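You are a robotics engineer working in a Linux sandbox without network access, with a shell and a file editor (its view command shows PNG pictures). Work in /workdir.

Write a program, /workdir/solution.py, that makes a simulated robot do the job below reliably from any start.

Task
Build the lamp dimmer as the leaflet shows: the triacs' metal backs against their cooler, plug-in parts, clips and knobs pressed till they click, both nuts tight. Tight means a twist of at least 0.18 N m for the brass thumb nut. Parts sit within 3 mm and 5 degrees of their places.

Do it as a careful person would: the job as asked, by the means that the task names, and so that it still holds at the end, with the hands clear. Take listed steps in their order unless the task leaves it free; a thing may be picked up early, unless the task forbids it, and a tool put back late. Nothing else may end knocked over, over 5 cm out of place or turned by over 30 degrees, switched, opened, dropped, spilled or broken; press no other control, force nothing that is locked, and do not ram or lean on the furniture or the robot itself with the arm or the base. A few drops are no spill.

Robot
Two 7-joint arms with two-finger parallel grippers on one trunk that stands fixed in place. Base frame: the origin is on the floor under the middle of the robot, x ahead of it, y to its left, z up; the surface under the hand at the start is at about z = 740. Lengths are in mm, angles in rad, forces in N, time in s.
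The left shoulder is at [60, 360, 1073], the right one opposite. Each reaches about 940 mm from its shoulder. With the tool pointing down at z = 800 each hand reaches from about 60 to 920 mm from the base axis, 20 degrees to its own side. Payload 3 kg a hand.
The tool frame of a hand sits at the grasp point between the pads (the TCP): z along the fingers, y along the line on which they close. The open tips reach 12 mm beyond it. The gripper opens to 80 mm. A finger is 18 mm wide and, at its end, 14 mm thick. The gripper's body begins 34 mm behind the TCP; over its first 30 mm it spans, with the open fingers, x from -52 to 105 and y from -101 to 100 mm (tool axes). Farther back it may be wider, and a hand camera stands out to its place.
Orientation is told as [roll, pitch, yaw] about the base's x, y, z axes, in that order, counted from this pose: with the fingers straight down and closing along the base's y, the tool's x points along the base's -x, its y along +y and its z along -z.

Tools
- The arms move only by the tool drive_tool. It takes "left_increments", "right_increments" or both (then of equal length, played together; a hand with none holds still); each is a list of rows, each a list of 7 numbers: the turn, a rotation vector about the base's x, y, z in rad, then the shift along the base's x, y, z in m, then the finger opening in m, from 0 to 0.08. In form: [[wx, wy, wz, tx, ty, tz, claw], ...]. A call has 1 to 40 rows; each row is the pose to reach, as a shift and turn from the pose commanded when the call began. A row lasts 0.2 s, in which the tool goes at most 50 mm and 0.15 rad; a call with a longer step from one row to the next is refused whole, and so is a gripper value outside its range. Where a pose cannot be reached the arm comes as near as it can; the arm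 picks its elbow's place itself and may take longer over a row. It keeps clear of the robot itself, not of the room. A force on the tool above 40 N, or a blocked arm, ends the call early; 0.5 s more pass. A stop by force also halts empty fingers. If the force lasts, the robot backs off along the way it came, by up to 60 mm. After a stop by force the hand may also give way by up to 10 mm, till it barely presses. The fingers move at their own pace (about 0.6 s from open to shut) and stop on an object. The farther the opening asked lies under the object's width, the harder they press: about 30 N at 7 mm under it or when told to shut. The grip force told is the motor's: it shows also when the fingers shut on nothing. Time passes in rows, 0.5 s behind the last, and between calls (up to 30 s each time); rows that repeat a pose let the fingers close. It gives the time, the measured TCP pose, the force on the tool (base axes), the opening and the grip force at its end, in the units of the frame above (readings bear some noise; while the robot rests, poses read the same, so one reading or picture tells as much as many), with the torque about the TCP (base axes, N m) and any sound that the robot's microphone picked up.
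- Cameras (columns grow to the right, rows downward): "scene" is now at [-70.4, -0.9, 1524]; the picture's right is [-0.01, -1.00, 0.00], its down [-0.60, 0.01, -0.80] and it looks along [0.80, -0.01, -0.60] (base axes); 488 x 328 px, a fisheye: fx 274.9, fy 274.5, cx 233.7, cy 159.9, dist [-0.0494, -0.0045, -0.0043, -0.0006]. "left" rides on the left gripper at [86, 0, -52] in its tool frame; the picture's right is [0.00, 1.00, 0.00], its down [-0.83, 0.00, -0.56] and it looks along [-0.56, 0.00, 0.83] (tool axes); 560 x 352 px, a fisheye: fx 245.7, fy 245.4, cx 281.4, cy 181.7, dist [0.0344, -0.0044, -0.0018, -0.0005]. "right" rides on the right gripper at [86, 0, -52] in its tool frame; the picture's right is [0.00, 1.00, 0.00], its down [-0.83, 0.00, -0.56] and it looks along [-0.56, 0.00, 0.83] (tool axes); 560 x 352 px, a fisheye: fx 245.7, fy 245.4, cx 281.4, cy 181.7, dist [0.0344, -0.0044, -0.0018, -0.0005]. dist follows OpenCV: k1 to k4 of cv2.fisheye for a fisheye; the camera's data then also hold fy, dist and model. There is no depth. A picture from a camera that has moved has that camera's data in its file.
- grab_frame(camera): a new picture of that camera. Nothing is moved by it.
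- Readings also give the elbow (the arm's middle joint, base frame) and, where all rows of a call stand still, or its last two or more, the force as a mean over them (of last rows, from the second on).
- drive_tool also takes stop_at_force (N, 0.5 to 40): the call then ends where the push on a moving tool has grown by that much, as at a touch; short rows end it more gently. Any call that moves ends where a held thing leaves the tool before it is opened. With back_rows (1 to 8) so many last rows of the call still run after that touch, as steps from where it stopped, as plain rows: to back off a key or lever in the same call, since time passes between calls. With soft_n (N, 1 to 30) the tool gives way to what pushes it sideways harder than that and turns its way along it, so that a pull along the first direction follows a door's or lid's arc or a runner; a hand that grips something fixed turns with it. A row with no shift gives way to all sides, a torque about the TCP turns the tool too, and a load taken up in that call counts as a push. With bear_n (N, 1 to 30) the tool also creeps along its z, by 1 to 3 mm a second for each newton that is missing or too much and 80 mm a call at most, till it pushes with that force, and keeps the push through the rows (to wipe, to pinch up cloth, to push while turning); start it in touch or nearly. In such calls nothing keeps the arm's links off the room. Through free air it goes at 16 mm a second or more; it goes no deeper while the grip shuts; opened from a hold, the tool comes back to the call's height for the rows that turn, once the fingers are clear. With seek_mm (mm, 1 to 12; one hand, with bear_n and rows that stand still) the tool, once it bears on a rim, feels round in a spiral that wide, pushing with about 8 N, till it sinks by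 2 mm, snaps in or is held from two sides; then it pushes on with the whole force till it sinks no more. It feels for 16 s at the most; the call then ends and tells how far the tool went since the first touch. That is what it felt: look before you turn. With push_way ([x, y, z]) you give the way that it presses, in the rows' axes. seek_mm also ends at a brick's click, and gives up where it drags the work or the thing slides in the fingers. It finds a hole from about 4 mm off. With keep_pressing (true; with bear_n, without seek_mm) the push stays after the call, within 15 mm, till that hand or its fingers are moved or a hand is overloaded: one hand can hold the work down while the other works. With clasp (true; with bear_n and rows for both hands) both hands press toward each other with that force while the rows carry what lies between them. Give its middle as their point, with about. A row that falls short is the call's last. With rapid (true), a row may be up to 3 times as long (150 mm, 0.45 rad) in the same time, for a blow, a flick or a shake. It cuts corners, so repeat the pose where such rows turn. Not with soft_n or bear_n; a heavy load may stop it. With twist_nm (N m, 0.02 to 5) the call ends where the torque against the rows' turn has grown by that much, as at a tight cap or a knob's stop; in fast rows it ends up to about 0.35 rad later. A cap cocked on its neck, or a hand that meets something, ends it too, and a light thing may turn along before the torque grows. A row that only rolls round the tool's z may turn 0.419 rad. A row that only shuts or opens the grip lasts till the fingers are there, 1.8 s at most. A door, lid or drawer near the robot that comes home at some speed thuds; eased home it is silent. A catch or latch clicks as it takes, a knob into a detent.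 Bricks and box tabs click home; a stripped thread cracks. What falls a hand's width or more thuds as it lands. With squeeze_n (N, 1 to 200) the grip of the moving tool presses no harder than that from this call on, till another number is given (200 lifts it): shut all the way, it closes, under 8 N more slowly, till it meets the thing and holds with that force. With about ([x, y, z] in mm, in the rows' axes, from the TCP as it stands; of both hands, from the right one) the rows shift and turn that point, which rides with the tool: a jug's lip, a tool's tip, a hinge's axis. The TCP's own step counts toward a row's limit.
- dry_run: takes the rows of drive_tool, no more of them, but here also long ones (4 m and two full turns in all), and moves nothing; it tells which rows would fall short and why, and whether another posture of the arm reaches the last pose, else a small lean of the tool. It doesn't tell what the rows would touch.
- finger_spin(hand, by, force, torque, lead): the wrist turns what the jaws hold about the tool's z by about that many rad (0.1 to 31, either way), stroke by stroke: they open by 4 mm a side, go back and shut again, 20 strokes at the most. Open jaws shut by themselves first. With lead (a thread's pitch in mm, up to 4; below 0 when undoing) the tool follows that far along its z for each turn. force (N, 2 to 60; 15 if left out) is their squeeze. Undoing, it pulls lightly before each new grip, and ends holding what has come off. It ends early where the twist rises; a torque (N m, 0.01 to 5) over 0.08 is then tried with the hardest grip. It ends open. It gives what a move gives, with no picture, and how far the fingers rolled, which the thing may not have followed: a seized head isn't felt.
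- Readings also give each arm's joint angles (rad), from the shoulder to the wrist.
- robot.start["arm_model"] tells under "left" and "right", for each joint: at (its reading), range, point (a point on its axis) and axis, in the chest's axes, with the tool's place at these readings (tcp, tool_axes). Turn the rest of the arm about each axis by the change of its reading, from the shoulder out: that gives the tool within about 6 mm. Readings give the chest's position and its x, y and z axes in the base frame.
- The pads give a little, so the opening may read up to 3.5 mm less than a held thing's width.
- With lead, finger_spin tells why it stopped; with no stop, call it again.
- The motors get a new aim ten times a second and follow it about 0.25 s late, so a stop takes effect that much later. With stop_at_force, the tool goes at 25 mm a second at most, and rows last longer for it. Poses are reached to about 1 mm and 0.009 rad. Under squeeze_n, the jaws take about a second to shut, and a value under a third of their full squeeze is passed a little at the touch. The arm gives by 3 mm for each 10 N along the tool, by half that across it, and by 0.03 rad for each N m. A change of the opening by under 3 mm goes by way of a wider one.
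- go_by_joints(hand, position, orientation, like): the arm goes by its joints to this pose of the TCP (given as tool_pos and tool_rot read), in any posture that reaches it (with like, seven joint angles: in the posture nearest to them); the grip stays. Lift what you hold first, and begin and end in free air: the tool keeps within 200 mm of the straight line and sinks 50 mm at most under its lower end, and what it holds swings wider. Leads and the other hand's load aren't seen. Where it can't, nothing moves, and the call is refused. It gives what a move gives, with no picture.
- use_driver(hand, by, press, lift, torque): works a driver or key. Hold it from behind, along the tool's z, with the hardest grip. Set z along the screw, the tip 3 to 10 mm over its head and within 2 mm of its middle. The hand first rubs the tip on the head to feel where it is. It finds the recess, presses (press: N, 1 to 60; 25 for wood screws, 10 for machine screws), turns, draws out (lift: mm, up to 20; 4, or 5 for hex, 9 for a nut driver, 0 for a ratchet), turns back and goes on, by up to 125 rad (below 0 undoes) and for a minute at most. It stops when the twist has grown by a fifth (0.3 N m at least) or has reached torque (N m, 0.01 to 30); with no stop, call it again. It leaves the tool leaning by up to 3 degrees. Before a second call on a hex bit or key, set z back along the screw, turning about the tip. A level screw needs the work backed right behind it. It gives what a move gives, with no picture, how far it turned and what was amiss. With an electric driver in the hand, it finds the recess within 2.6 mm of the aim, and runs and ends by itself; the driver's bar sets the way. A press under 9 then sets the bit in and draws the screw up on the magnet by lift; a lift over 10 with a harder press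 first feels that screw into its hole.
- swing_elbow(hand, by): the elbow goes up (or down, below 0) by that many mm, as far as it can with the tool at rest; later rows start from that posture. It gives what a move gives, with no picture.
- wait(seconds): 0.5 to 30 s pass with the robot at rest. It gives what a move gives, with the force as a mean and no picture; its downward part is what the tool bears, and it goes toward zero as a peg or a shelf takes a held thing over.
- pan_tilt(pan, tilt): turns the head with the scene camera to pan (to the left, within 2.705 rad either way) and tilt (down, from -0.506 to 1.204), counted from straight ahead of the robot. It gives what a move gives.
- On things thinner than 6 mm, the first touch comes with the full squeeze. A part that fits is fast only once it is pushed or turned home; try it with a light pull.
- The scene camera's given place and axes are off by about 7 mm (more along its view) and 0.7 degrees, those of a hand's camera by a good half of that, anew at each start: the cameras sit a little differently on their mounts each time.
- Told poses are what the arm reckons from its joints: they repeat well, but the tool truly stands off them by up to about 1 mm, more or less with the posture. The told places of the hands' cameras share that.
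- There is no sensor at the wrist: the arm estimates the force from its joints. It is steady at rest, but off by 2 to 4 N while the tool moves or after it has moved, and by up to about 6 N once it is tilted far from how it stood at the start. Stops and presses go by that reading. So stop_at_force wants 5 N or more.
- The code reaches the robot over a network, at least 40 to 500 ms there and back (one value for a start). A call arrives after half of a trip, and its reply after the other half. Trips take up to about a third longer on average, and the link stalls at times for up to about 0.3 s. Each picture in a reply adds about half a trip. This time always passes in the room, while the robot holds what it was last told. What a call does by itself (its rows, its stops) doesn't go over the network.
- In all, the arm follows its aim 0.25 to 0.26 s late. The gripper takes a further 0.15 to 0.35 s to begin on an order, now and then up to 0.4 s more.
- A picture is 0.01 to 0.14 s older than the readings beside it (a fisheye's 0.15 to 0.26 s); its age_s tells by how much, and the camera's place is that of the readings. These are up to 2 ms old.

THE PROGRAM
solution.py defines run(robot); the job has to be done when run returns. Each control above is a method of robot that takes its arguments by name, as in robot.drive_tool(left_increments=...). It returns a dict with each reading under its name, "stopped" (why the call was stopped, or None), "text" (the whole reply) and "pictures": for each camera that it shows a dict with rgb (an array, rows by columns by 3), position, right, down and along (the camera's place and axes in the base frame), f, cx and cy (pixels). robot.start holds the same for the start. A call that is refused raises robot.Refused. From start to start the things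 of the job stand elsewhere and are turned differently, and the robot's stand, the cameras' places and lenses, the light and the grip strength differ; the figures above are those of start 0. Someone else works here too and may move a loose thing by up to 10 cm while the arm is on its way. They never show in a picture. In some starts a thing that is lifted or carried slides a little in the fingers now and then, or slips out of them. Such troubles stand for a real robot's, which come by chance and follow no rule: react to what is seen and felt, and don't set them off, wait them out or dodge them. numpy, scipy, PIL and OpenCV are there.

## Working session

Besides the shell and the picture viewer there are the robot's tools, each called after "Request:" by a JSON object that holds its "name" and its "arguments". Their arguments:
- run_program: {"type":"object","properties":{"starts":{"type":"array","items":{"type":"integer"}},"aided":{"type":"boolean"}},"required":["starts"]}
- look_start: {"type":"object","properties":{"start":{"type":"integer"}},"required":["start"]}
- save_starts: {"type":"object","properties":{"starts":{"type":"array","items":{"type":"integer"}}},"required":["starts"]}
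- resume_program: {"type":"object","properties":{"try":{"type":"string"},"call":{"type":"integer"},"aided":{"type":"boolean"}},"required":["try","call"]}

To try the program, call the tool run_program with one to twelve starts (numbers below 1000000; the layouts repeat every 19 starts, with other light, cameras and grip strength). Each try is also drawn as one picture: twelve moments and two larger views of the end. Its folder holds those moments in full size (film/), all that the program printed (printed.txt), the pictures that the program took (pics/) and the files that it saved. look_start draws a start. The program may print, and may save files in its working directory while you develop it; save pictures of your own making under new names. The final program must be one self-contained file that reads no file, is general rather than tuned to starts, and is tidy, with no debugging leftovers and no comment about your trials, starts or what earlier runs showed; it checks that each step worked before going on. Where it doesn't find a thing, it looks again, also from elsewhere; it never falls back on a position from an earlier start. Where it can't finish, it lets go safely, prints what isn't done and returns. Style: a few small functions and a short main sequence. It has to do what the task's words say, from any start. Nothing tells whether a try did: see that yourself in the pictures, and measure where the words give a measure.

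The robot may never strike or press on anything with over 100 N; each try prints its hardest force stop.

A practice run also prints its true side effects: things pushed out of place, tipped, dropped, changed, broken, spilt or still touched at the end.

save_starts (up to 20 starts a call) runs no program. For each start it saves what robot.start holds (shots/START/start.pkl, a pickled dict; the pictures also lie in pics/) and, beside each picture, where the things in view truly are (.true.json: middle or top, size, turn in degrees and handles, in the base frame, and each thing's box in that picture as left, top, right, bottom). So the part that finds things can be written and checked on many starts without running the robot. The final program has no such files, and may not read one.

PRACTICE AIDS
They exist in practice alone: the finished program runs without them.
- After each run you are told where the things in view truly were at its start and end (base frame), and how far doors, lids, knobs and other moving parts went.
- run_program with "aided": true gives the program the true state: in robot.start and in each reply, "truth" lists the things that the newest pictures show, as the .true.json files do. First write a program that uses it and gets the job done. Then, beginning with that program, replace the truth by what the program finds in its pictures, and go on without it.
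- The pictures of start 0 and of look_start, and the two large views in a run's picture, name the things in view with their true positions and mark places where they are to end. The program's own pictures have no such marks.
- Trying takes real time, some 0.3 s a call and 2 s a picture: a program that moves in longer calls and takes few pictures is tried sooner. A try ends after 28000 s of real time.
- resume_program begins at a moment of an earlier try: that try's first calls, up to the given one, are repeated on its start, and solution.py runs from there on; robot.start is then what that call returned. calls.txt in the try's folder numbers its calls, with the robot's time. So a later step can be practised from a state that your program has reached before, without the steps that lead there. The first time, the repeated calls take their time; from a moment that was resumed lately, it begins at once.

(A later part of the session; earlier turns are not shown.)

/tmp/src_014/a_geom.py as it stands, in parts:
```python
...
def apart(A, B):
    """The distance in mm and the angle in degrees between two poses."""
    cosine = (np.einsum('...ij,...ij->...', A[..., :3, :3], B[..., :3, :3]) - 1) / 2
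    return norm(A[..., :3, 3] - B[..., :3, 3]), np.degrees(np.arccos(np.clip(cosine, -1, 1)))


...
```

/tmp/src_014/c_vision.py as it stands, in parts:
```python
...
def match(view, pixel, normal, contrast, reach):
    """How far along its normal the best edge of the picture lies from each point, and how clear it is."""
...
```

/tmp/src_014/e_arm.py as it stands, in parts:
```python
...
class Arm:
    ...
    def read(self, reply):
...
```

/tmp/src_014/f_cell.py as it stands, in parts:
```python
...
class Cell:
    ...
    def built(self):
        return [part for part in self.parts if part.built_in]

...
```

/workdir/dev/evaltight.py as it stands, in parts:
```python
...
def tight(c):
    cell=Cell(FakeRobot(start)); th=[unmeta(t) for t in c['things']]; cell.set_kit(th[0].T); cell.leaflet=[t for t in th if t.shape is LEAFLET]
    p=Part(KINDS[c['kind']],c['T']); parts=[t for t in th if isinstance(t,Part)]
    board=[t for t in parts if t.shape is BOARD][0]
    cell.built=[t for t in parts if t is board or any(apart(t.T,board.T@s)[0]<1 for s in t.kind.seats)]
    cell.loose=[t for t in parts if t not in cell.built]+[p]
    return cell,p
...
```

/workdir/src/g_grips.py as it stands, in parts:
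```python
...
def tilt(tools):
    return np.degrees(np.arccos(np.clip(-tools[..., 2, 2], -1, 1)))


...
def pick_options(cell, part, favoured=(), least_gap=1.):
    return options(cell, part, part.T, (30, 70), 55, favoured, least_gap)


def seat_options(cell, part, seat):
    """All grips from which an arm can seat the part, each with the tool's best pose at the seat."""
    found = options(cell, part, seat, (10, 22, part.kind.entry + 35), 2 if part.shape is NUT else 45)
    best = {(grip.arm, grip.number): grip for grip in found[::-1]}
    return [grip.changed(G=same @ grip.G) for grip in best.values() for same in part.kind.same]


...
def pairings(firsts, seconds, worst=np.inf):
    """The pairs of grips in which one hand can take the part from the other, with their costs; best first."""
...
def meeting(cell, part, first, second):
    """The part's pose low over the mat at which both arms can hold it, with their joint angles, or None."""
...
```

```bash
cd /workdir; export OMP_NUM_THREADS=1 OPENBLAS_NUM_THREADS=1; cat > /tmp/t.py <<'E'
__name__='x'
exec(open('/workdir/dev/evaltight.py').read())
from collections import Counter
for c in S:
    if c['kind']!='capacitor' or c['n'] not in (101,123,95,87,109): continue
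    cell,p=tight(c)
    for s in p.kind.seats:
        seat=cell.built[0].T@s
        if any(apart(b.T,seat)[0]<1 for b in cell.built): continue
        pl=seat_options(cell,p,seat); a=pick_options(cell,p,[q.number for q in pl]); pr=pairings(a[:600],pl)
        print(c['run'],c['n'],s[0,3],Counter((g.arm.side,g.width) for g in pl),Counter((g.arm.side,g.width) for g in a),len(pr),sum(meeting(cell,p,x,y) is not None for _,x,y in pr[:60:4]))
        if not pr:
            print(' picks',sorted({(g.arm.side[0],g.width,*g.G[:3,3].round().astype(int).tolist(),int(tilt(g.tool))) for g in a})[:30])
            print(' places',sorted({(g.arm.side[0],g.width,*g.G[:3,3].round().astype(int).tolist(),int(tilt(g.tool))) for g in pl})[:30])
E
python3 /tmp/t.py
```

```text
runs/013_start12 101 -21.0 Counter({('right', np.int64(10)): 236, ('left', np.int64(10)): 236, ('left', np.int64(26)): 46, ('right', np.int64(26)): 42}) Counter({('left', np.int64(26)): 39}) 0 0
 picks [('l', np.int64(26), 0, -14, 6, 19), ('l', np.int64(26), 0, -14, 9, 29), ('l', np.int64(26), 0, -14, 10, 19), ('l', np.int64(26), 0, -14, 11, 39), ('l', np.int64(26), 0, -14, 12, 10), ('l', np.int64(26), 0, -14, 14, 19), ('l', np.int64(26), 0, -14, 16, 39), ('l', np.int64(26), 0, -13, 8, 29), ('l', np.int64(26), 0, -13, 12, 10), ('l', np.int64(26), 0, -13, 12, 29), ('l', np.int64(26), 0, -12, 5, 19), ('l', np.int64(26), 0, -12, 9, 39), ('l', np.int64(26), 0, -12, 10, 19), ('l', np.int64(26), 0, -12, 14, 19), ('l', np.int64(26), 0, -12, 14, 39), ('l', np.int64(26), 0, -11, 7, 29), ('l', np.int64(26), 0, -11, 11, 10), ('l', np.int64(26), 0, -11, 11, 29), ('l', np.int64(26), 0, -10, 5, 19), ('l', np.int64(26), 0, -10, 7, 39), ('l', np.int64(26), 0, -10, 9, 19), ('l', np.int64(26), 0, -10, 12, 39), ('l', np.int64(26), 0, -10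, 13, 19), ('l', np.int64(26), 0, -9, 11, 10)]
 places [('l', np.int64(10), -18, 0, 24, 19), ('l', np.int64(10), -17, 0, 20, 19), ('l', np.int64(10), -17, 0, 22, 19), ('l', np.int64(10), -16, 0, 17, 19), ('l', np.int64(10), -15, 0, 23, 9), ('l', np.int64(10), -15, 0, 25, 9), ('l', np.int64(10), -14, 0, 14, 19), ('l', np.int64(10), -14, 0, 18, 9), ('l', np.int64(10), -14, 0, 21, 9), ('l', np.int64(10), -14, 0, 24, 19), ('l', np.int64(10), -14, 0, 25, 19), ('l', np.int64(10), -13, 0, 14, 9), ('l', np.int64(10), -13, 0, 22, 19), ('l', np.int64(10), -12, 0, 15, 0), ('l', np.int64(10), -12, 0, 19, 0), ('l', np.int64(10), -12, 0, 19, 19), ('l', np.int64(10), -12, 0, 22, 0), ('l', np.int64(10), -12, 0, 24, 0), ('l', np.int64(10), -12, 0, 26, 0), ('l', np.int64(10), -12, 0, 27, 0), ('l', np.int64(10), -11, 0, 15, 19), ('l', np.int64(10), -11, 0, 24, 9), ('l', np.int64(10), -11, 0, 26, 9), ('l', np.int64(10), -11, 0, 27, 19), ('l', np.int64(10), -11, 0, 28, 9), ('l', np.int64(10), -11, 0, 28, 29), ('l', np.int64(10), -10, 0, 19, 9), ('l', np.int64(10), -10, 0, 22, 9), ('l', np.int64(10), -10, 0, 25, 19), ('l', np.int64(10), -10, 0, 26, 29)]
runs/013_start12 101 21.0 Counter({('left', np.int64(10)): 236, ('right', np.int64(10)): 216, ('right', np.int64(26)): 42, ('left', np.int64(26)): 42}) Counter({('left', np.int64(26)): 39}) 0 0
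 picks [('l', np.int64(26), 0, -14, 6, 19), ('l', np.int64(26), 0, -14, 9, 29), ('l', np.int64(26), 0, -14, 10, 19), ('l', np.int64(26), 0, -14, 11, 39), ('l', np.int64(26), 0, -14, 12, 10), ('l', np.int64(26), 0, -14, 14, 19), ('l', np.int64(26), 0, -14, 16, 39), ('l', np.int64(26), 0, -13, 8, 29), ('l', np.int64(26), 0, -13, 12, 10), ('l', np.int64(26), 0, -13, 12, 29), ('l', np.int64(26), 0, -12, 5, 19), ('l', np.int64(26), 0, -12, 9, 39), ('l', np.int64(26), 0, -12, 10, 19), ('l', np.int64(26), 0, -12, 14, 19), ('l', np.int64(26), 0, -12, 14, 39), ('l', np.int64(26), 0, -11, 7, 29), ('l', np.int64(26), 0, -11, 11, 10), ('l', np.int64(26), 0, -11, 11, 29), ('l', np.int64(26), 0, -10, 5, 19), ('l', np.int64(26), 0, -10, 7, 39), ('l', np.int64(26), 0, -10, 9, 19), ('l', np.int64(26), 0, -10, 12, 39), ('l', np.int64(26), 0, -10, 13, 19), ('l', np.int64(26), 0, -9, 11, 10)]
 places [('l', np.int64(10), -18, 0, 24, 20), ('l', np.int64(10), -17, 0, 20, 20), ('l', np.int64(10), -17, 0, 22, 20), ('l', np.int64(10), -16, 0, 17, 20), ('l', np.int64(10), -15, 0, 23, 10), ('l', np.int64(10), -15, 0, 25, 10), ('l', np.int64(10), -14, 0, 14, 20), ('l', np.int64(10), -14, 0, 18, 10), ('l', np.int64(10), -14, 0, 21, 10), ('l', np.int64(10), -14, 0, 24, 20), ('l', np.int64(10), -14, 0, 25, 20), ('l', np.int64(10), -13, 0, 14, 10), ('l', np.int64(10), -13, 0, 22, 20), ('l', np.int64(10), -12, 0, 15, 0), ('l', np.int64(10), -12, 0, 19, 0), ('l', np.int64(10), -12, 0, 19, 20), ('l', np.int64(10), -12, 0, 22, 0), ('l', np.int64(10), -12, 0, 24, 0), ('l', np.int64(10), -12, 0, 26, 0), ('l', np.int64(10), -12, 0, 27, 0), ('l', np.int64(10), -11, 0, 15, 20), ('l', np.int64(10), -11, 0, 24, 10), ('l', np.int64(10), -11, 0, 26, 10), ('l', np.int64(10), -11, 0, 27, 20), ('l', np.int64(10), -11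, 0, 28, 10), ('l', np.int64(10), -11, 0, 28, 30), ('l', np.int64(10), -10, 0, 19, 10), ('l', np.int64(10), -10, 0, 22, 10), ('l', np.int64(10), -10, 0, 25, 20), ('l', np.int64(10), -10, 0, 26, 30)]
runs/013_start12 123 21.0 Counter({('left', np.int64(10)): 236, ('right', np.int64(10)): 216}) Counter({('left', np.int64(26)): 122}) 0 0
 picks [('l', np.int64(26), 0, -14, 4, 10), ('l', np.int64(26), 0, -14, 6, 20), ('l', np.int64(26), 0, -14, 8, 10), ('l', np.int64(26), 0, -14, 9, 30), ('l', np.int64(26), 0, -14, 10, 20), ('l', np.int64(26), 0, -14, 11, 9), ('l', np.int64(26), 0, -14, 11, 40), ('l', np.int64(26), 0, -14, 12, 10), ('l', np.int64(26), 0, -14, 13, 50), ('l', np.int64(26), 0, -14, 14, 20), ('l', np.int64(26), 0, -14, 15, 9), ('l', np.int64(26), 0, -14, 16, 10), ('l', np.int64(26), 0, -14, 16, 40), ('l', np.int64(26), 0, -13, 2, 0), ('l', np.int64(26), 0, -13, 4, 10), ('l', np.int64(26), 0, -13, 6, 0), ('l', np.int64(26), 0, -13, 8, 10), ('l', np.int64(26), 0, -13, 8, 30), ('l', np.int64(26), 0, -13, 10, 0), ('l', np.int64(26), 0, -13, 11, 9), ('l', np.int64(26), 0, -13, 12, 10), ('l', np.int64(26), 0, -13, 12, 30), ('l', np.int64(26), 0, -13, 14, 0), ('l', np.int64(26), 0, -13, 15, 9), ('l', np.int64(26), 0, -13, 17, 30), ('l', np.int64(26), 0, -13, 18, 0), ('l', np.int64(26), 0, -13, 18, 50), ('l', np.int64(26), 0, -13, 20, 10), ('l', np.int64(26), 0, -13, 20, 40), ('l', np.int64(26), 0, -12, 2, 0)]
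 places [('l', np.int64(10), -18, 0, 24, 20), ('l', np.int64(10), -17, 0, 20, 20), ('l', np.int64(10), -17, 0, 22, 20), ('l', np.int64(10), -16, 0, 17, 20), ('l', np.int64(10), -15, 0, 23, 10), ('l', np.int64(10), -15, 0, 25, 10), ('l', np.int64(10), -14, 0, 14, 20), ('l', np.int64(10), -14, 0, 18, 10), ('l', np.int64(10), -14, 0, 21, 10), ('l', np.int64(10), -14, 0, 24, 20), ('l', np.int64(10), -14, 0, 25, 20), ('l', np.int64(10), -13, 0, 14, 10), ('l', np.int64(10), -13, 0, 22, 20), ('l', np.int64(10), -12, 0, 15, 0), ('l', np.int64(10), -12, 0, 19, 0), ('l', np.int64(10), -12, 0, 19, 20), ('l', np.int64(10), -12, 0, 22, 0), ('l', np.int64(10), -12, 0, 24, 0), ('l', np.int64(10), -12, 0, 26, 0), ('l', np.int64(10), -12, 0, 27, 0), ('l', np.int64(10), -11, 0, 15, 20), ('l', np.int64(10), -11, 0, 24, 10), ('l', np.int64(10), -11, 0, 26, 10), ('l', np.int64(10), -11, 0, 27, 20), ('l', np.int64(10), -11, 0, 28, 10), ('l', np.int64(10), -11, 0, 28, 30), ('l', np.int64(10), -10, 0, 19, 10), ('l', np.int64(10), -10, 0, 22, 10), ('l', np.int64(10), -10, 0, 25, 20), ('l', np.int64(10), -10, 0, 26, 30)]
runs/013_start9 95 21.0 Counter({('right', np.int64(10)): 236, ('left', np.int64(10)): 236}) Counter({('left', np.int64(26)): 80}) 0 0
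 picks [('l', np.int64(26), 0, -14, 4, 9), ('l', np.int64(26), 0, -14, 6, 19), ('l', np.int64(26), 0, -14, 8, 9), ('l', np.int64(26), 0, -14, 9, 29), ('l', np.int64(26), 0, -14, 10, 19), ('l', np.int64(26), 0, -14, 11, 39), ('l', np.int64(26), 0, -14, 12, 9), ('l', np.int64(26), 0, -14, 14, 19), ('l', np.int64(26), 0, -14, 16, 9), ('l', np.int64(26), 0, -14, 16, 39), ('l', np.int64(26), 0, -13, 4, 9), ('l', np.int64(26), 0, -13, 8, 9), ('l', np.int64(26), 0, -13, 8, 29), ('l', np.int64(26), 0, -13, 10, 0), ('l', np.int64(26), 0, -13, 12, 9), ('l', np.int64(26), 0, -13, 12, 29), ('l', np.int64(26), 0, -13, 14, 0), ('l', np.int64(26), 0, -13, 17, 29), ('l', np.int64(26), 0, -13, 18, 0), ('l', np.int64(26), 0, -13, 20, 9), ('l', np.int64(26), 0, -13, 20, 39), ('l', np.int64(26), 0, -12, 5, 19), ('l', np.int64(26), 0, -12, 9, 39), ('l', np.int64(26), 0, -12, 10, 0), ('l', np.int64(26), 0, -12, 10, 19), ('l', np.int64(26), 0, -12, 14, 0), ('l', np.int64(26), 0, -12, 14, 19), ('l', np.int64(26), 0, -12, 14, 39), ('l', np.int64(26), 0, -12, 16, 9), ('l', np.int64(26), 0, -12, 16, 29)]
 places [('l', np.int64(10), -18, 0, 24, 20), ('l', np.int64(10), -17, 0, 20, 20), ('l', np.int64(10), -17, 0, 22, 20), ('l', np.int64(10), -16, 0, 17, 20), ('l', np.int64(10), -15, 0, 23, 10), ('l', np.int64(10), -15, 0, 25, 10), ('l', np.int64(10), -14, 0, 14, 20), ('l', np.int64(10), -14, 0, 18, 10), ('l', np.int64(10), -14, 0, 21, 10), ('l', np.int64(10), -14, 0, 24, 20), ('l', np.int64(10), -14, 0, 25, 20), ('l', np.int64(10), -13, 0, 14, 10), ('l', np.int64(10), -13, 0, 22, 20), ('l', np.int64(10), -12, 0, 15, 0), ('l', np.int64(10), -12, 0, 19, 0), ('l', np.int64(10), -12, 0, 19, 20), ('l', np.int64(10), -12, 0, 22, 0), ('l', np.int64(10), -12, 0, 24, 0), ('l', np.int64(10), -12, 0, 26, 0),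 ('l', np.int64(10), -12, 0, 27, 0), ('l', np.int64(10), -11, 0, 15, 20), ('l', np.int64(10), -11, 0, 24, 10), ('l', np.int64(10), -11, 0, 26, 10), ('l', np.int64(10), -11, 0, 27, 20), ('l', np.int64(10), -11, 0, 28, 10), ('l', np.int64(10), -11, 0, 28, 30), ('l', np.int64(10), -10, 0, 19, 10), ('l', np.int64(10), -10, 0, 22, 10), ('l', np.int64(10), -10, 0, 25, 20), ('l', np.int64(10), -10, 0, 26, 30)]
runs/014_start1 109 -21.0 Counter({('right', np.int64(10)): 236, ('left', np.int64(10)): 206, ('right', np.int64(26)): 42, ('left', np.int64(26)): 42}) Counter({('left', np.int64(26)): 55}) 0 0
 picks [('l', np.int64(26), 0, 8, 15, 10), ('l', np.int64(26), 0, 8, 18, 0), ('l', np.int64(26), 0, 9, 7, 10), ('l', np.int64(26), 0, 9, 11, 10), ('l', np.int64(26), 0, 9, 21, 20), ('l', np.int64(26), 0, 10, 5, 20), ('l', np.int64(26), 0, 10, 9, 20), ('l', np.int64(26), 0, 10, 13, 20), ('l', np.int64(26), 0, 10, 15, 10), ('l', np.int64(26), 0, 10, 18, 0), ('l', np.int64(26), 0, 10, 18, 20), ('l', np.int64(26), 0, 10, 19, 10), ('l', np.int64(26), 0, 11, 7, 10), ('l', np.int64(26), 0, 11, 11, 10), ('l', np.int64(26), 0, 11, 22, 20), ('l', np.int64(26), 0, 12, 5, 20), ('l', np.int64(26), 0, 12, 10, 20), ('l', np.int64(26), 0, 12, 14, 20), ('l', np.int64(26), 0, 12, 16, 10), ('l', np.int64(26), 0, 12, 18, 0), ('l', np.int64(26), 0, 12, 18, 20), ('l', np.int64(26), 0, 12, 20, 10), ('l', np.int64(26), 0, 13, 8, 10), ('l', np.int64(26), 0, 13, 12, 10), ('l', np.int64(26), 0, 13, 18, 0), ('l', np.int64(26), 0, 13, 20, 10), ('l', np.int64(26), 0, 14, 6, 20), ('l', np.int64(26), 0, 14, 8, 10), ('l', np.int64(26), 0, 14, 10, 20), ('l', np.int64(26), 0, 14, 12, 10)]
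 places [('l', np.int64(10), -18, 0, 24, 20), ('l', np.int64(10), -17, 0, 20, 20), ('l', np.int64(10), -17, 0, 22, 20), ('l', np.int64(10), -16, 0, 17, 20), ('l', np.int64(10), -15, 0, 23, 10), ('l', np.int64(10), -15, 0, 25, 10), ('l', np.int64(10), -14, 0, 14, 20), ('l', np.int64(10), -14, 0, 18, 10), ('l', np.int64(10), -14, 0, 21, 10), ('l', np.int64(10), -14, 0, 24, 20), ('l', np.int64(10), -14, 0, 25, 20), ('l', np.int64(10), -13, 0, 14, 10), ('l', np.int64(10), -13, 0, 22, 20), ('l', np.int64(10), -12, 0, 15, 0), ('l', np.int64(10), -12, 0, 19, 0), ('l', np.int64(10), -12, 0, 19, 20), ('l', np.int64(10), -12, 0, 22, 0), ('l', np.int64(10), -12, 0, 24, 0), ('l', np.int64(10), -12, 0, 26, 0), ('l', np.int64(10), -12, 0, 27, 0), ('l', np.int64(10), -11, 0, 15, 20), ('l', np.int64(10), -11, 0, 24, 10), ('l', np.int64(10), -11, 0, 26, 10), ('l', np.int64(10), -11, 0, 27, 20), ('l', np.int64(10), -11, 0, 28, 10), ('l', np.int64(10), -10, 0, 19, 10), ('l', np.int64(10), -10, 0, 22, 10), ('l', np.int64(10), -10, 0, 25, 20), ('l', np.int64(10), -9, 0, 15, 10), ('l', np.int64(10), -9, 0, 21, 20)]
runs/014_start1 109 21.0 Counter({('right', np.int64(10)): 114, ('left', np.int64(10)): 114}) Counter({('left', np.int64(26)): 55}) 0 0
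 picks [('l', np.int64(26), 0, 8, 15, 10), ('l', np.int64(26), 0, 8, 18, 0), ('l', np.int64(26), 0, 9, 7, 10), ('l', np.int64(26), 0, 9, 11, 10), ('l', np.int64(26), 0, 9, 21, 20), ('l', np.int64(26), 0, 10, 5, 20), ('l', np.int64(26), 0, 10, 9, 20), ('l', np.int64(26), 0, 10, 13, 20), ('l', np.int64(26), 0, 10, 15, 10), ('l', np.int64(26), 0, 10, 18, 0), ('l', np.int64(26), 0, 10, 18, 20), ('l', np.int64(26), 0, 10, 19, 10), ('l', np.int64(26), 0, 11, 7, 10), ('l', np.int64(26), 0, 11, 11, 10), ('l', np.int64(26), 0, 11, 22, 20), ('l', np.int64(26), 0, 12, 5, 20), ('l', np.int64(26), 0, 12, 10, 20), ('l', np.int64(26), 0, 12, 14, 20), ('l', np.int64(26), 0, 12, 16, 10), ('l', np.int64(26), 0, 12, 18, 0), ('l', np.int64(26), 0, 12, 18, 20), ('l', np.int64(26), 0, 12, 20, 10), ('l', np.int64(26), 0, 13, 8, 10), ('l', np.int64(26), 0, 13, 12, 10), ('l', np.int64(26), 0, 13, 18, 0), ('l', np.int64(26), 0, 13, 20, 10), ('l', np.int64(26), 0, 14, 6, 20), ('l', np.int64(26), 0, 14, 8, 10), ('l', np.int64(26), 0, 14, 10, 20), ('l', np.int64(26), 0, 14, 12, 10)]
 places [('l', np.int64(10), -18, 0, 24, 19), ('l', np.int64(10), -17, 0, 20, 19), ('l', np.int64(10), -17, 0, 22, 19), ('l', np.int64(10), -16, 0, 17, 19), ('l', np.int64(10), -15, 0, 23, 9), ('l', np.int64(10), -15, 0, 25, 9), ('l', np.int64(10), -14, 0, 14, 19), ('l', np.int64(10), -14, 0, 18, 9), ('l', np.int64(10), -14, 0, 21, 9), ('l', np.int64(10), -14, 0, 24, 19), ('l', np.int64(10), -14, 0, 25, 19), ('l', np.int64(10), -13, 0, 14, 9), ('l', np.int64(10), -13, 0, 22, 19), ('l', np.int64(10), -12, 0, 15, 0), ('l', np.int64(10), -12, 0, 19, 0), ('l', np.int64(10), -12, 0, 19, 19), ('l', np.int64(10), -12, 0, 22, 0), ('l', np.int64(10), -12, 0, 24, 0), ('l', np.int64(10), -12, 0, 26, 0), ('l', np.int64(10), -12, 0,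 27, 0), ('l', np.int64(10), -11, 0, 15, 19), ('l', np.int64(10), -11, 0, 24, 9), ('l', np.int64(10), -11, 0, 26, 9), ('l', np.int64(10), -11, 0, 27, 19), ('l', np.int64(10), -11, 0, 28, 9), ('l', np.int64(10), -11, 0, 28, 29), ('l', np.int64(10), -10, 0, 19, 9), ('l', np.int64(10), -10, 0, 22, 9), ('l', np.int64(10), -10, 0, 25, 19), ('l', np.int64(10), -10, 0, 26, 29)]
runs/014_start9 87 21.0 Counter({('right', np.int64(10)): 236, ('left', np.int64(10)): 236}) Counter({('left', np.int64(26)): 89}) 0 0
 picks [('l', np.int64(26), 0, 8, 10, 0), ('l', np.int64(26), 0, 8, 14, 0), ('l', np.int64(26), 0, 8, 15, 10), ('l', np.int64(26), 0, 8, 18, 0), ('l', np.int64(26), 0, 8, 22, 40), ('l', np.int64(26), 0, 9, 3, 10), ('l', np.int64(26), 0, 9, 7, 10), ('l', np.int64(26), 0, 9, 11, 10), ('l', np.int64(26), 0, 9, 17, 40), ('l', np.int64(26), 0, 9, 21, 20), ('l', np.int64(26), 0, 9, 24, 30), ('l', np.int64(26), 0, 10, 5, 20), ('l', np.int64(26), 0, 10, 7, 40), ('l', np.int64(26), 0, 10, 9, 20), ('l', np.int64(26), 0, 10, 10, 0), ('l', np.int64(26), 0, 10, 12, 40), ('l', np.int64(26), 0, 10, 13, 20), ('l', np.int64(26), 0, 10, 14, 0), ('l', np.int64(26), 0, 10, 15, 10), ('l', np.int64(26), 0, 10, 15, 30), ('l', np.int64(26), 0, 10, 18, 0), ('l', np.int64(26), 0, 10, 18, 20), ('l', np.int64(26), 0, 10, 19, 10), ('l', np.int64(26), 0, 10, 20, 30), ('l', np.int64(26), 0, 10, 23, 40), ('l', np.int64(26), 0, 11, 3, 10), ('l', np.int64(26), 0, 11, 7, 10), ('l', np.int64(26), 0, 11, 7, 30), ('l', np.int64(26), 0, 11, 11, 10), ('l', np.int64(26), 0, 11, 11, 30)]
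 places [('l', np.int64(10), -18, 0, 24, 19), ('l', np.int64(10), -17, 0, 20, 19), ('l', np.int64(10), -17, 0, 22, 19), ('l', np.int64(10), -16, 0, 17, 19), ('l', np.int64(10), -15, 0, 23, 9), ('l', np.int64(10), -15, 0, 25, 9), ('l', np.int64(10), -14, 0, 14, 19), ('l', np.int64(10), -14, 0, 18, 9), ('l', np.int64(10), -14, 0, 21, 9), ('l', np.int64(10), -14, 0, 24, 19), ('l', np.int64(10), -14, 0, 25, 19), ('l', np.int64(10), -13, 0, 14, 9), ('l', np.int64(10), -13, 0, 22, 19), ('l', np.int64(10), -12, 0, 15, 0), ('l', np.int64(10), -12, 0, 19, 0), ('l', np.int64(10), -12, 0, 19, 19), ('l', np.int64(10), -12, 0, 22, 0), ('l', np.int64(10), -12, 0, 24, 0), ('l', np.int64(10), -12, 0, 26, 0), ('l', np.int64(10), -12, 0, 27, 0), ('l', np.int64(10), -11, 0, 15, 19), ('l', np.int64(10), -11, 0, 24, 9), ('l', np.int64(10), -11, 0, 26, 9), ('l', np.int64(10), -11, 0, 27, 19), ('l', np.int64(10), -11, 0, 28, 9), ('l', np.int64(10), -11, 0, 28, 29), ('l', np.int64(10), -10, 0, 19, 9), ('l', np.int64(10), -10, 0, 22, 9), ('l', np.int64(10), -10, 0, 25, 19), ('l', np.int64(10), -10, 0, 26, 29)]
```

```bash
cd /workdir; python3 - <<'E'
import glob,re
for f in sorted(glob.glob('runs/01[34]_*/log.txt')):
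    kind=None; seq=[]
    for l in open(f):
        m=re.match(r'\[\d+\] ([A-Z]{3,9}) \[',l)
        if m: kind=m.group(1)
        if ' push ' in l or 'bear' in l: seq.append(l)
        elif seq and not re.search(r'\]\s+\d+ (in_hand|put_in)',l):
            if any('seek' in s for s in seq) and f[5:8]=='014' or len(seq)>3:
                out=[]
                for s in seq:
                    o=re.search(r'off \[(.*?)\]',s); o=' '.join(o.group(1).split()) if o else ''
                    out.append(('seek' if 'bear' in s else re.search(r'push (\d+)',s).group(1))+'('+o+')'+('*' if 'snap' in s else ''))
                print(f[5:-8],kind,' '.join(out),'|',re.sub(r'\s+',' ',l[6:60]))
            seq=[]
E
```

```text
013_start3 CHOKE 7(1. 0.4 5.7) 15(0.5 0.4 4.6) seek(-2.6 -1.2 -0.4) 7(-2.6 -1.3 -0.4) 28(-1.8 -0.9 -1.3)* |  71 seat_part choke 2.4/0.51 moved 3.3 mm 1.6 deg tr
013_start9 FUSE 7(0.5 -0.5 9.2) 15(0.8 -1. 7.1) seek(-0.4 -1.7 5.7) 7(0.1 -2.1 5.4) 28(0.5 -1.4 -0.5)* |  84 seat_part fuse 2.0/0.55 moved 1.1 mm 0.3 deg tru
013_start9 NUT 7(-0.6 0.3 12.8) seek(-0.1 -3. 12.7) 7(-0.8 -3.4 12.4) 7(0. -0.1 13.9) seek(0.8 -3.6 13.8) 7(-0.2 -3.9 14.1) 7(-0.6 -0.5 13.5) seek(-0.6 -5.2 13.6) 7(-1.6 -5.3 13.6) | TROUBLE the nut does not go in 
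013_start9 NUT 7(-1.3 0.5 13.4) seek(0.3 -4.9 13.2) 7(-0.6 -5.1 13.2) 7(-0.2 -0.1 13.7) seek(0.1 -4.2 13.7) 7(-0.7 -4.4 13.6) 7(-0.3 0.2 13.8) seek(-0. -3.4 13.8) 7(-0.7 -3.6 13.8) | TROUBLE the nut does not go in 
014_start0 CAPACITOR 7(-0.6 -0.2 5.1) 15(1.1 0. 2.7) seek(-0. 1.6 -0.7)* |  misfit [-1.1 1.1 -0.4] 2.4 -0.35616185793890054 
014_start1 CHOKE 7(0.4 -0.6 6.2) 15(0.5 -1. 5.7) seek(-1.1 -0.7 -0.4)* |  misfit [-0.2 -0.3 -0.2] 0.3 -0.2487773928231718 
014_start1 CHOKE 7(-0.2 0.4 8.) 15(0.3 0.7 7.5) seek(-1.4 3.7 -0.5) 7(-1.3 3.7 -0.5) 28(-0.7 4.6 -0.8) | TROUBLE the choke did not stay in its seat 
014_start1 CAPACITOR 7(1.3 0.7 10.3) 15(2.8 1.4 8.) seek(5.3 4.9 5.) 7(5.4 5. 5.6) 28(7.3 5.6 0.7) |  TROUBLE the capacitor did not stay in its seat 
014_start1 NUT 7(0.2 0.8 8.5) seek(-0.5 -0.4 5.1) 7(-0.5 -0.4 5.1) |  -- tighten 
014_start3 COOLER 7(-0.4 -0.2 20.5) seek(0. 0.8 0.9) 7(0. 0.8 0.9) 26(0.2 0.7 0.7) |  misfit [ 0.5 -0.1 0.7] 0.2 0.6965398300587822 
014_start3 FUSE 7(-0.3 -0.1 3.8) 15(-0.1 -0.3 3.7) seek(-2.2 -1.7 3.3) 7(-2.3 -1.5 3.1) 28(-2.4 -1.7 2.5) |  misfit [ 0.2 -0.8 2.3] 3.3 2.340815492544266 
014_start7 TRIAC 7(0.4 -0.8 11.8) 15(0.3 -0.8 11.6) seek(-0.2 2.7 1.4)* |  misfit [0.1 1.6 0.9] 0.3 0.9049817927513004 
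014_start7 FUSE 7(0.6 -0.3 7.1) 15(0.7 -0.2 6.8) seek(-0.5 -2.8 3.9) 7(-0.2 -2.9 3.9) 28(-0.1 -2.8 3.6) |  misfit [ 1.1 -0.7 3.7] 4.9 3.664737260281754 
014_start7 COVER 7(0.6 -0. 10.7) seek(-2.4 0.3 -0.3) 7(-2.4 0.3 -0.6) |  misfit [-1.2 -0.4 -1.3] 0.4 -1.300998317457811 
014_start7 NUT 7(0.1 -0.7 8.) seek(-0.5 0.5 5.4) 7(-0.5 0.5 5.4) |  -- tighten 
014_start7 NUT 7(0.2 0.6 7.6) seek(-0.2 0.5 4.8) 7(0.2 0.8 4.8) |  -- tighten 
014_start9 TRIAC 7(0.8 0.1 11.8) 15(0.9 0.3 11.7) seek(-1.5 -0.5 0.6)* |  misfit [ 0.2 -1. 0.6] 1.0 0.6058231217201637 
```

```bash
cd /workdir; python3 - <<'E'
import glob,re,collections
R=collections.defaultdict(list)
for f in sorted(glob.glob('runs/01[34]_*/log.txt')):
    kind=None; seq=[]
    for l in open(f):
        m=re.match(r'\[\d+\] ([A-Z]{3,9}) \[',l)
        if m: kind=m.group(1)
        if ' push ' in l or 'bear' in l: seq.append(l)
        elif seq:
            out=[]
            for s in seq[:3]:
                o=re.search(r'off \[(.*?)\]',s); 
                if not o: break
                o=[float(x) for x in o.group(1).split()]
                if abs(o[0])+abs(o[1])>30: break
                out.append(('s' if 'bear' in s else '')+'%.1f'%o[2]+('*' if 'snap' in s else ''))
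            if out: R[kind].append('>'.join(out))
            seq=[]
for k,v in R.items(): print(k,'  '.join(v))
E
```

```text
BOARD 0.6  0.7  0.6  0.7  0.4  0.9  0.4  0.3  0.5  0.4  0.3  0.4
TRIAC 4.2>1.0*  3.7>0.4*  4.0>0.1*  3.9>0.6*  4.2>0.3*  3.3*  4.9>0.1*  3.7>0.4*  11.8>10.0>s0.8*  3.6>0.6*  4.0>0.5*  3.1>0.6*  4.5>1.0*  4.7>0.1*  4.9>0.7*  4.2>0.3*  5.4>0.1*  3.8*  2.6>0.1*  4.2>0.5*  11.8>11.6>s1.4*  11.8>11.7>s0.6*  4.1>0.6*
COOLER 1.2  0.8  0.9  20.4>s0.9>0.9  0.6  0.7>0.6  0.8>0.7  20.5>s0.9>0.9  0.8>0.5  1.6>1.4  1.0>0.9
CLIP 1.8*  2.1*  2.3*  1.8*  1.9*  2.5*  2.9*  2.8*  1.7*  2.2*  0.5*  0.4*  0.1*  0.0*  -0.3*  0.9*  0.7*  0.9*  0.7*  1.1*  0.7*  0.3*
CHOKE 7.1>6.5>s0.9*  5.7>0.7*  6.0>0.5*  5.6>1.2>-0.4*  5.7>4.6>s-0.4  6.9>0.2>-1.8*  6.3>0.9*  7.4>6.4>s0.1*  5.2>0.9*  5.3>1.4*  5.5>-0.2*  6.2>5.7>s-0.4*  8.0>7.5>s-0.5  5.3>-0.0*  6.2>-0.2*  4.4>0.5>-1.9*  6.2>0.2*  6.4>0.8*  4.3>0.7*  8.1>0.7*  4.4>0.2*
FUSE 7.2>1.9*  5.4>0.3*  6.1>0.8*  9.2>7.1>s5.7  5.8>0.2*  6.5>0.3*  3.8>3.7>s3.3  6.0>1.9>-2.1*  7.1>6.8>s3.9  2.6>0.6*
CAPACITOR 8.5>0.1*  8.2>6.4>s1.1*  6.3>0.4*  4.8>0.3*  6.4>0.4*  7.7>1.6*  5.1>2.7>s-0.7*  6.6>0.4*  5.9>0.6*  10.3>8.0>s5.0  7.2>0.8*  4.7>0.0*  4.0>-0.4*  1.0>0.1*  3.0>0.3*  4.6>1.1*  5.7>0.3*  5.2>2.2>0.9
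COVER 1.3  10.9>s-0.7>-0.8  13.1>s-1.1>-1.2  6.2>s-1.2>-1.2  0.1  -0.7  0.2  -1.2  10.7>s-0.3>-0.6  -0.6
NUT 5.3  4.2  5.2  4.5  4.3  12.8>s12.7>12.4  13.9>s13.8>14.1  13.5>s13.6>13.6  13.4>s13.2>13.2  13.7>s13.7>13.6  13.8>s13.8>13.8  8.0  4.8  5.5  8.5>s5.1>5.1  5.3  5.7  5.0  8.0>s5.4>5.4  7.6>s4.8>4.8  5.3  5.2
KNOB -1.3>-4.5>-7.8  -1.5>-4.0>-8.1  -0.9*  -0.9*  -0.6*  -0.3*  -0.6*  -0.6*  0.6*  0.3*  0.7*  -0.1*  -0.3*  0.1*
```

```bash
cd /workdir; grep -l "off \[.*-7.8\]" runs/01[34]_*/log.txt; grep -B12 -A12 "off \[.*-7.8\]" runs/013_start*/log.txt | cut -d- -f2- | cut -c1-170 | head -40; grep -B3 -A3 "pop" runs/014_start4/log.txt | cut -c1-170 | head -20; grep spin runs/014_start3/log.txt | cut -c1-260 | head -8
```

```text
runs/013_start12/log.txt
[1178]   -- clear_hands
[1181] KNOB [-40. -43.  61.]
[1185]    174 study knob 3.3/0.72 [1867] true [-0.8, -0.6, -0.6] tilt 0/2
[1185]   plan 2.2+2.0 left w23/32 tilt 2 [-0.  0. 17.] place tilt 0 [-0.  0. 17.]
[1188]    175 grasp knob 3.0/0.79 moved 0.2 mm 2.6 deg true [-0.7, -0.5, -0.7] tilt 0/1
[1190]    176 grasp knob 3.3/0.75 moved 0.3 mm 1.8 deg true [-0.6, -0.4, -0.8] tilt 0/0
[1195]   grasp w 21.6 of 23 F [ 1. -1.  0.] g 27
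[1199]    177 in_hand knob 2.8/0.69 moved 0.4 mm 3.9 deg true [-0.1, -0.3, -0.7] tilt 2/2
[1204]    178 in_hand knob 2.4/0.69 moved 0.9 mm 0.7 deg true [-0.0, -1.2, -1.1] tilt 1/0
[1209]    179 in_hand knob 2.3/0.72 moved 0.8 mm 0.2 deg true [-0.1, -0.1, -1.0] tilt 1/0
[1213]     push 7 N went 18.1 of 18.8 off [ 0.1 -0.2 -1.3] F [ 1. -1.  1.] w 21.4  
[1214]     push 15 N went 3.2 of 2.7 off [ 0.1 -0.  -4.5] F [-1. -1.  2.] w 21.4  
0.  -7.8] F [ 1. -2.  0.] w 21.4  
[1219]    180 seat_part knob -0.8/0.22 moved 15.9 mm 5.7 deg true [-15.9, -0.1, -73.6] tilt 0/1
[1219]   misfit [16.  -9.3  0.9]
[1219] TROUBLE the knob did not stay in its seat
[1219]   -- clear_hands
[1227]    181 study knob -0.4/0.08 [-203, -207, -313] true [-12.9, -2.9, -53.0] tilt 0/118
[1229]    182 study knob -1.2/0.10 [-398, -459] true [-20.9, -6.2, -57.9] tilt 0/93
[1234]    183 study knob 3.0/0.65 [1651] true [-0.1, 0.4, -1.1] tilt 0/1
[1234]   plan 2.1+2.0 left w23/32 tilt 1 [ 0. -0. 17.] place tilt 0 [ 0. -0. 17.]
[1237]    184 grasp knob 3.4/0.80 moved 0.6 mm 2.2 deg true [-0.1, -0.2, -1.0] tilt 0/1
[1239]    185 grasp knob 3.2/0.70 moved 1.0 mm 0.8 deg true [-0.6, -0.5, -1.5] tilt 0/1
[1244]   grasp w 21.6 of 23 F [-0. -1. -0.] g 28
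[1247]    186 in_hand knob 2.4/0.61 moved 1.3 mm 0.2 deg true [-0.0, -0.2, -0.2] tilt 1/0
[284]    45 in_hand clip 0.2/0.48 moved 1.0 mm 0.3 deg true [-0.5, -0.3, -1.0] tilt 3/0
[289]    46 in_hand clip 0.8/0.55 moved 0.3 mm 1.1 deg true [-0.4, -0.5, -0.0] tilt 3/1
[294]    47 in_hand clip 0.7/0.53 moved 0.4 mm 1.6 deg true [0.8, -0.4, -1.1] tilt 3/2
[298]     push 7 N went 16.4 of 19.2 off [0.7 0.2 0.9] F [-0.  2.  4.] w 4.9  snap, pop
[302]    48 put_in clip 2.5/0.56 moved 0.7 mm 2.5 deg true [0.4, -0.6, -0.4] tilt 0/2
[302]   misfit [1.2 0.8 0.5] 2.9 0.5065261232040257
[302] CHOKE [-58.   -4.    9.9]
[688]     spin [-1.1 -0.6 22.4] tilt 0.6 38.2 [-0.19, -0.16, -0.08] None ['fingers rolled: 12.008', 'strokes: 5']
[693]     spin [-0.1 -0.4 15.7] tilt 0.9 38.4 [-0.24, 0.0, 0.0] None ['fingers rolled: 12.008', 'strokes: 5']
[698]     spin [-0.6 -0.4 15.6] tilt 0.9 38.4 [-0.48, -0.09, 0.03] None ['fingers rolled: 12.008', 'strokes: 6']
[703]     spin [-0.4 -0.1 17.3] tilt 0.2 38.4 [-0.29, -0.12, -0.08] the twist at the wrist rose to the torque asked for ['fingers rolled: 2.95', 'strokes: 4', 'stopped: the twist at the wrist rose to the torque asked for']
[707]     spin [-0.1 -0.6 17. ] tilt 0.4 38.4 [-0.25, -0.06, -0.03] the twist at the wrist rose to the torque asked for ['fingers rolled: 0.035', 'strokes: 2', 'stopped: the twist at the wrist rose to the torque asked for']
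[750]     spin [-0.1 -0.7 22.1] tilt 0.5 38.8 [0.12, 0.21, 0.09] None ['fingers rolled: 12.008', 'strokes: 5']
[755]     spin [ 0.4 -0.8 14.3] tilt 0.5 40.0 [-0.03, 0.16, 0.12] None ['fingers rolled: 12.008', 'strokes: 5']
[760]     spin [-0.3 -1.  15.4] tilt 0.4 38.4 [0.06, -0.03, 0.15] None ['fingers rolled: 12.008', 'strokes: 6']
```

```bash
cd /workdir; for s in 1 4 7 9; do echo == $s $(grep -m1 "grasp w" runs/014_start$s/log.txt | sed 's/.* g /grip /'); grep "spin\|NUT" runs/014_start$s/log.txt | sed -E "s/the twist at the wrist rose to the torque asked for/TW/g; s/fingers rolled: //; s/'stopped: [^']*'//; s/strokes: //" | awk '{$1="";print}' | cut -c1-110 | head -22; done
```

```text
== 1 grip 20
 NUT [-85. 0. 57.4]
 spin [-0.3 -0.2 19.9] tilt 0.5 38.4 [-0.06, 0.19, 0.01] None ['stops so far: 3, the hardest at 40 N', '12.008
 spin [ 0. -0. 15.3] tilt 0.3 38.4 [0.12, 0.31, 0.04] None ['stops so far: 3, the hardest at 40 N', '12.008', 
 spin [-0.2 -0.2 15.2] tilt 0.5 38.4 [0.21, 0.21, 0.0] None ['stops so far: 3, the hardest at 40 N', '12.008',
 spin [-0.4 0.1 16.6] tilt 0.2 38.1 [-0.03, 0.2, 0.0] TW ['stops so far: 3, the hardest at 40 N', '3.648', '4'
 spin [-0.8 -0.6 17. ] tilt 0.3 39.0 [-0.09, -0.06, 0.03] None ['stops so far: 3, the hardest at 40 N', '3.002
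 spin [ 1. 0.1 17.6] tilt 0.3 39.4 [-0.08, 0.27, 0.03] None ['stops so far: 3, the hardest at 40 N', '10.437',
 spin [-0.1 0.5 18. ] tilt 0.1 39.0 [0.04, 0.05, 0.05] TW ['stops so far: 3, the hardest at 40 N', '9.529', '7
 spin [-0.1 0.5 17.3] tilt 0.1 39.0 [0.12, 0.2, -0.07] None ['stops so far: 3, the hardest at 40 N', '3.002', 
 spin [ 1.5 0.5 18.1] tilt 0.1 38.7 [-0.08, 0.16, 0.01] None ['stops so far: 3, the hardest at 40 N', '12.008'
 spin [ 0.1 0.8 18. ] tilt 0.1 38.4 [0.13, 0.32, 0.02] None ['stops so far: 3, the hardest at 40 N', '12.008',
 spin [ 0.5 0.4 16.8] tilt 0.4 38.7 [0.13, 0.08, 0.04] None ['stops so far: 3, the hardest at 40 N', '12.008',
 spin [ 0.6 1.1 15.9] tilt 0.2 38.4 [-0.08, 0.33, 0.01] None ['stops so far: 3, the hardest at 40 N', '9.582',
 spin [-0.3 0.4 17.3] tilt 0.5 38.4 [0.07, 0.22, 0.05] None ['stops so far: 3, the hardest at 40 N', '12.008',
 spin [-0.5 0.7 18.8] tilt 0.3 38.7 [0.23, 0.25, -0.04] None ['stops so far: 3, the hardest at 40 N', '12.008'
 spin [ 1.3 1. 17. ] tilt 0.3 39.0 [0.07, 0.17, -0.1] None ['stops so far: 3, the hardest at 40 N', '12.008', 
 spin [-0.5 1. 17.8] tilt 0.4 39.0 [-0.03, 0.21, -0.03] None ['stops so far: 3, the hardest at 40 N', '12.008'
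 spin [-0.5 1. 17.6] tilt 0.3 40.0 [0.02, 0.09, -0.08] None ['stops so far: 3, the hardest at 40 N', '12.008',
 spin [-2.5 1.1 18. ] tilt 0.7 39.7 [0.14, 0.25, 0.06] None ['stops so far: 3, the hardest at 40 N', '12.008',
 spin [-0.3 0.4 18.4] tilt 0.1 38.4 [-0.04, 0.29, 0.05] None ['stops so far: 3, the hardest at 40 N', '12.008'
 spin [ 0.4 -0.3 16.2] tilt 0.1 39.0 [-0.1, 0.05, -0.02] TW ['stops so far: 3, the hardest at 40 N', '1.222', 
 spin [ 0.5 -0.9 17.1] tilt 0.3 39.4 [0.13, 0.41, -0.08] None ['stops so far: 3, the hardest at 40 N', '3.002'
== 4 grip 29
 NUT [-85. 0. 57.4]
 spin [-0.2 0.9 20.4] tilt 0.5 38.5 [-0.25, -0.02, -0.14] None ['12.008', '5']
 spin [-0.5 0.9 13.9] tilt 0.6 38.5 [-0.09, -0.1, -0.16] None ['12.008', '5']
 spin [-0.7 1.1 14.6] tilt 0.9 38.5 [-0.13, -0.15, -0.27] None ['12.008', '6']
 spin [-0.8 0.6 18.8] tilt 0.4 38.5 [-0.15, -0.1, -0.14] None ['12.008', '7']
 spin [-1.1 1.5 17.4] tilt 0.3 38.2 [-0.11, -0.15, -0.14] TW ['3.613', '4', ]
 spin [-1.4 1.6 17.7] tilt 0.2 38.7 [-0.1, -0.22, -0.27] None ['3.002', '3']
 spin [-0.5 1.6 18.7] tilt 0.1 39.0 [-0.06, -0.07, -0.14] None ['12.008', '5']
 spin [-0.3 2.3 17.9] tilt 0.4 39.0 [-0.02, -0.12, -0.13] None ['12.008', '7']
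 spin [-1.9 2.6 18.3] tilt 0.5 39.0 [0.0, -0.09, -0.14] None ['12.008', '5']
 spin [-1.1 1.8 19.2] tilt 0.3 38.7 [0.11, -0.14, -0.09] None ['12.008', '5']
 spin [-0.8 1.8 18.7] tilt 0.3 38.5 [-0.09, -0.08, -0.16] None ['12.008', '5']
 spin [-0.5 1.4 18.6] tilt 0.2 38.5 [-0.21, -0.19, -0.13] None ['12.008', '5']
 spin [-1.1 1.3 18.2] tilt 0.5 38.5 [-0.05, -0.13, -0.03] None ['12.008', '6']
 spin [-1.8 1.7 19.3] tilt 0.3 38.7 [-0.02, -0.3, -0.06] None ['12.008', '7']
 spin [-0.5 0.8 16.6] tilt 0.8 39.0 [-0.27, -0.06, -0.08] None ['12.008', '7']
 spin [-0.6 0.5 17.2] tilt 0.3 39.3 [-0.13, -0.2, 0.01] TW ['10.28', '8', ]
 spin [-0.1 0.7 16.3] tilt 0.4 38.5 [-0.35, -0.32, 0.17] None ['3.002', '2']
 spin [-0.7 0.9 15.8] tilt 0.8 38.5 [-0.29, -0.33, 0.04] None ['10.071', '6']
 spin [-0.5 0.6 15.8] tilt 0.5 38.5 [-0.39, -0.11, 0.04] None ['12.008', '7']
 spin [-2.3 1.7 16.3] tilt 0.2 38.5 [-0.3, 0.04, 0.02] None ['12.008', '8']
 spin [-0.6 0.6 15.9] tilt 0.0 39.0 [-0.35, -0.22, 0.02] None ['12.008', '6']
== 7 grip 29
 NUT [-85. 0. 57.4]
 spin [-0.5 1.5 21. ] tilt 0.3 38.4 [-0.01, 0.16, 0.03] None ['12.008', '5']
 spin [-1. 0.9 13.7] tilt 0.3 38.4 [-0.07, 0.06, -0.01] None ['12.008', '5']
 spin [-1.5 0.7 14.3] tilt 0.7 38.4 [-0.04, 0.1, 0.13] None ['12.008', '5']
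 spin [-1.2 0.6 16. ] tilt 0.1 38.1 [0.04, 0.09, 0.09] TW ['1.815', '5', ]
 spin [-0.9 0.9 17.7] tilt 0.2 38.8 [-0.11, 0.19, 0.06] None ['3.002', '3']
 spin [-1.2 1.3 18.5] tilt 0.4 39.1 [0.04, 0.25, 0.02] TW ['6.423', '6', ]
 spin [-0.5 1.4 17.5] tilt 0.2 38.8 [-0.06, 0.16, 0.06] None ['3.002', '5']
 spin [-1.4 1.2 15.6] tilt 0.8 39.1 [0.06, -0.03, 0.14] TW ['4.939', '7', ]
 spin [-0.1 1.7 17.1] tilt 0.4 38.8 [0.04, 0.05, 0.09] None ['3.002', '3']
 spin [-0.7 1.1 16.6] tilt 0.3 38.4 [-0.01, 0.25, 0.0] TW ['1.222', '5', ]
 spin [-2.2 2.3 17.3] tilt 0.3 38.8 [-0.15, 0.11, 0.01] None ['3.002', '2']
 spin [-1. 1.1 17.9] tilt 0.2 38.4 [0.01, 0.08, 0.02] TW ['5.917', '7', ]
 spin [-4.1 1.8 17.4] tilt 0.5 39.4 [0.08, 0.06, 0.02] None ['3.002', '2']
 spin [-1.3 1.7 17.9] tilt 0.3 38.4 [0.04, 0.01, 0.05] None ['10.996', '8']
 spin [-0.2 0.1 17.1] tilt 0.1 38.8 [0.06, 0.24, 0.06] TW ['0.681', '2', ]
 spin [-2.4 1.6 17.4] tilt 0.2 38.8 [0.04, 0.14, 0.14] None ['3.002', '2']
 spin [-0.9 -0.2 19.2] tilt 0.1 38.4 [0.12, 0.14, -0.03] None ['9.966', '6']
 spin [-1.4 1.5 18.1] tilt 0.1 38.4 [0.02, 0.14, -0.02] TW ['7.645', '9', ]
 spin [-1.1 0.5 16.9] tilt 0.3 38.8 [0.04, 0.07, 0.04] None ['3.002', '2']
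 spin [-1.2 1.2 17.4] tilt 0.4 39.1 [0.04, 0.11, 0.03] TW ['5.864', '7', ]
 spin [-1.8 2.7 17.7] tilt 0.4 38.8 [-0.02, 0.15, 0.07] None ['3.002', '2']
== 9 grip 23
 NUT [-85. 0. 57.4]
 spin [-1.1 1.5 22.2] tilt 0.5 38.2 [0.18, 0.19, 0.01] None ['12.008', '5']
 spin [-1.5 0.7 16.3] tilt 0.7 38.5 [0.09, 0.28, -0.05] None ['12.008', '5']
 spin [-1.2 0.8 14.4] tilt 0.9 38.5 [-0.06, 0.13, 0.01] None ['12.008', '5']
 spin [-0.9 1.6 18.5] tilt 0.1 38.2 [-0.07, 0.22, -0.06] None ['12.008', '6']
 spin [-0.9 0.7 17.8] tilt 0.1 38.5 [-0.08, 0.13, -0.02] TW ['6.283', '9', ]
 spin [-0.9 1.6 17.5] tilt 0.2 38.2 [0.03, -0.03, -0.03] None ['3.002', '3']
 spin [-0.8 1.4 17.7] tilt 0.3 38.8 [-0.07, 0.29, -0.08] TW ['4.765', '5', ]
 spin [-1. 1.4 17.6] tilt 0.4 39.2 [0.02, 0.25, -0.05] None ['3.002', '3']
 spin [-1.3 0.9 18.8] tilt 0.5 38.2 [0.02, 0.27, 0.0] None ['12.008', '8']
 spin [-1.2 1.2 18. ] tilt 0.5 38.5 [0.07, 0.18, -0.15] None ['12.008', '5']
 spin [-1.9 1.4 17.6] tilt 0.5 38.2 [-0.12, 0.12, -0.01] None ['10.577', '8']
 spin [-2.3 0.9 17.8] tilt 0.3 38.5 [-0.13, 0.09, 0.04] None ['12.008', '7']
 spin [-1.4 1.5 18.5] tilt 0.5 38.5 [-0.24, 0.22, 0.05] None ['12.008', '9']
 spin [-0.8 0.8 17.3] tilt 0.0 39.2 [-0.15, 0.17, -0.03] TW ['1.745', '4', ]
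 spin [-0.7 0.2 16.8] tilt 0.5 39.5 [-0.16, 0.12, -0.12] None ['12.008', '5']
 spin [-1.4 1.6 16. ] tilt 0.3 38.5 [-0.11, -0.17, 0.02] None ['12.008', '5']
 spin [-1. 1.1 16.9] tilt 0.5 39.0 [-0.25, -0.31, -0.04] TW ['8.552', '7', ]
 spin [-1. 1.6 16.7] tilt 0.2 39.5 [-0.07, -0.32, -0.08] None ['3.002', '3']
 spin [-1.2 1. 16. ] tilt 0.3 37.8 [-0.35, -0.05, 0.02] TW ['3.403', '5', ]
 spin [-0.8 1. 16.9] tilt 0.2 39.5 [-0.22, -0.11, 0.12] None ['3.002', '2']
 spin [-1.8 1.9 17.3] tilt 0.2 38.5 [-0.25, -0.22, 0.23] None ['12.008', '5']
```

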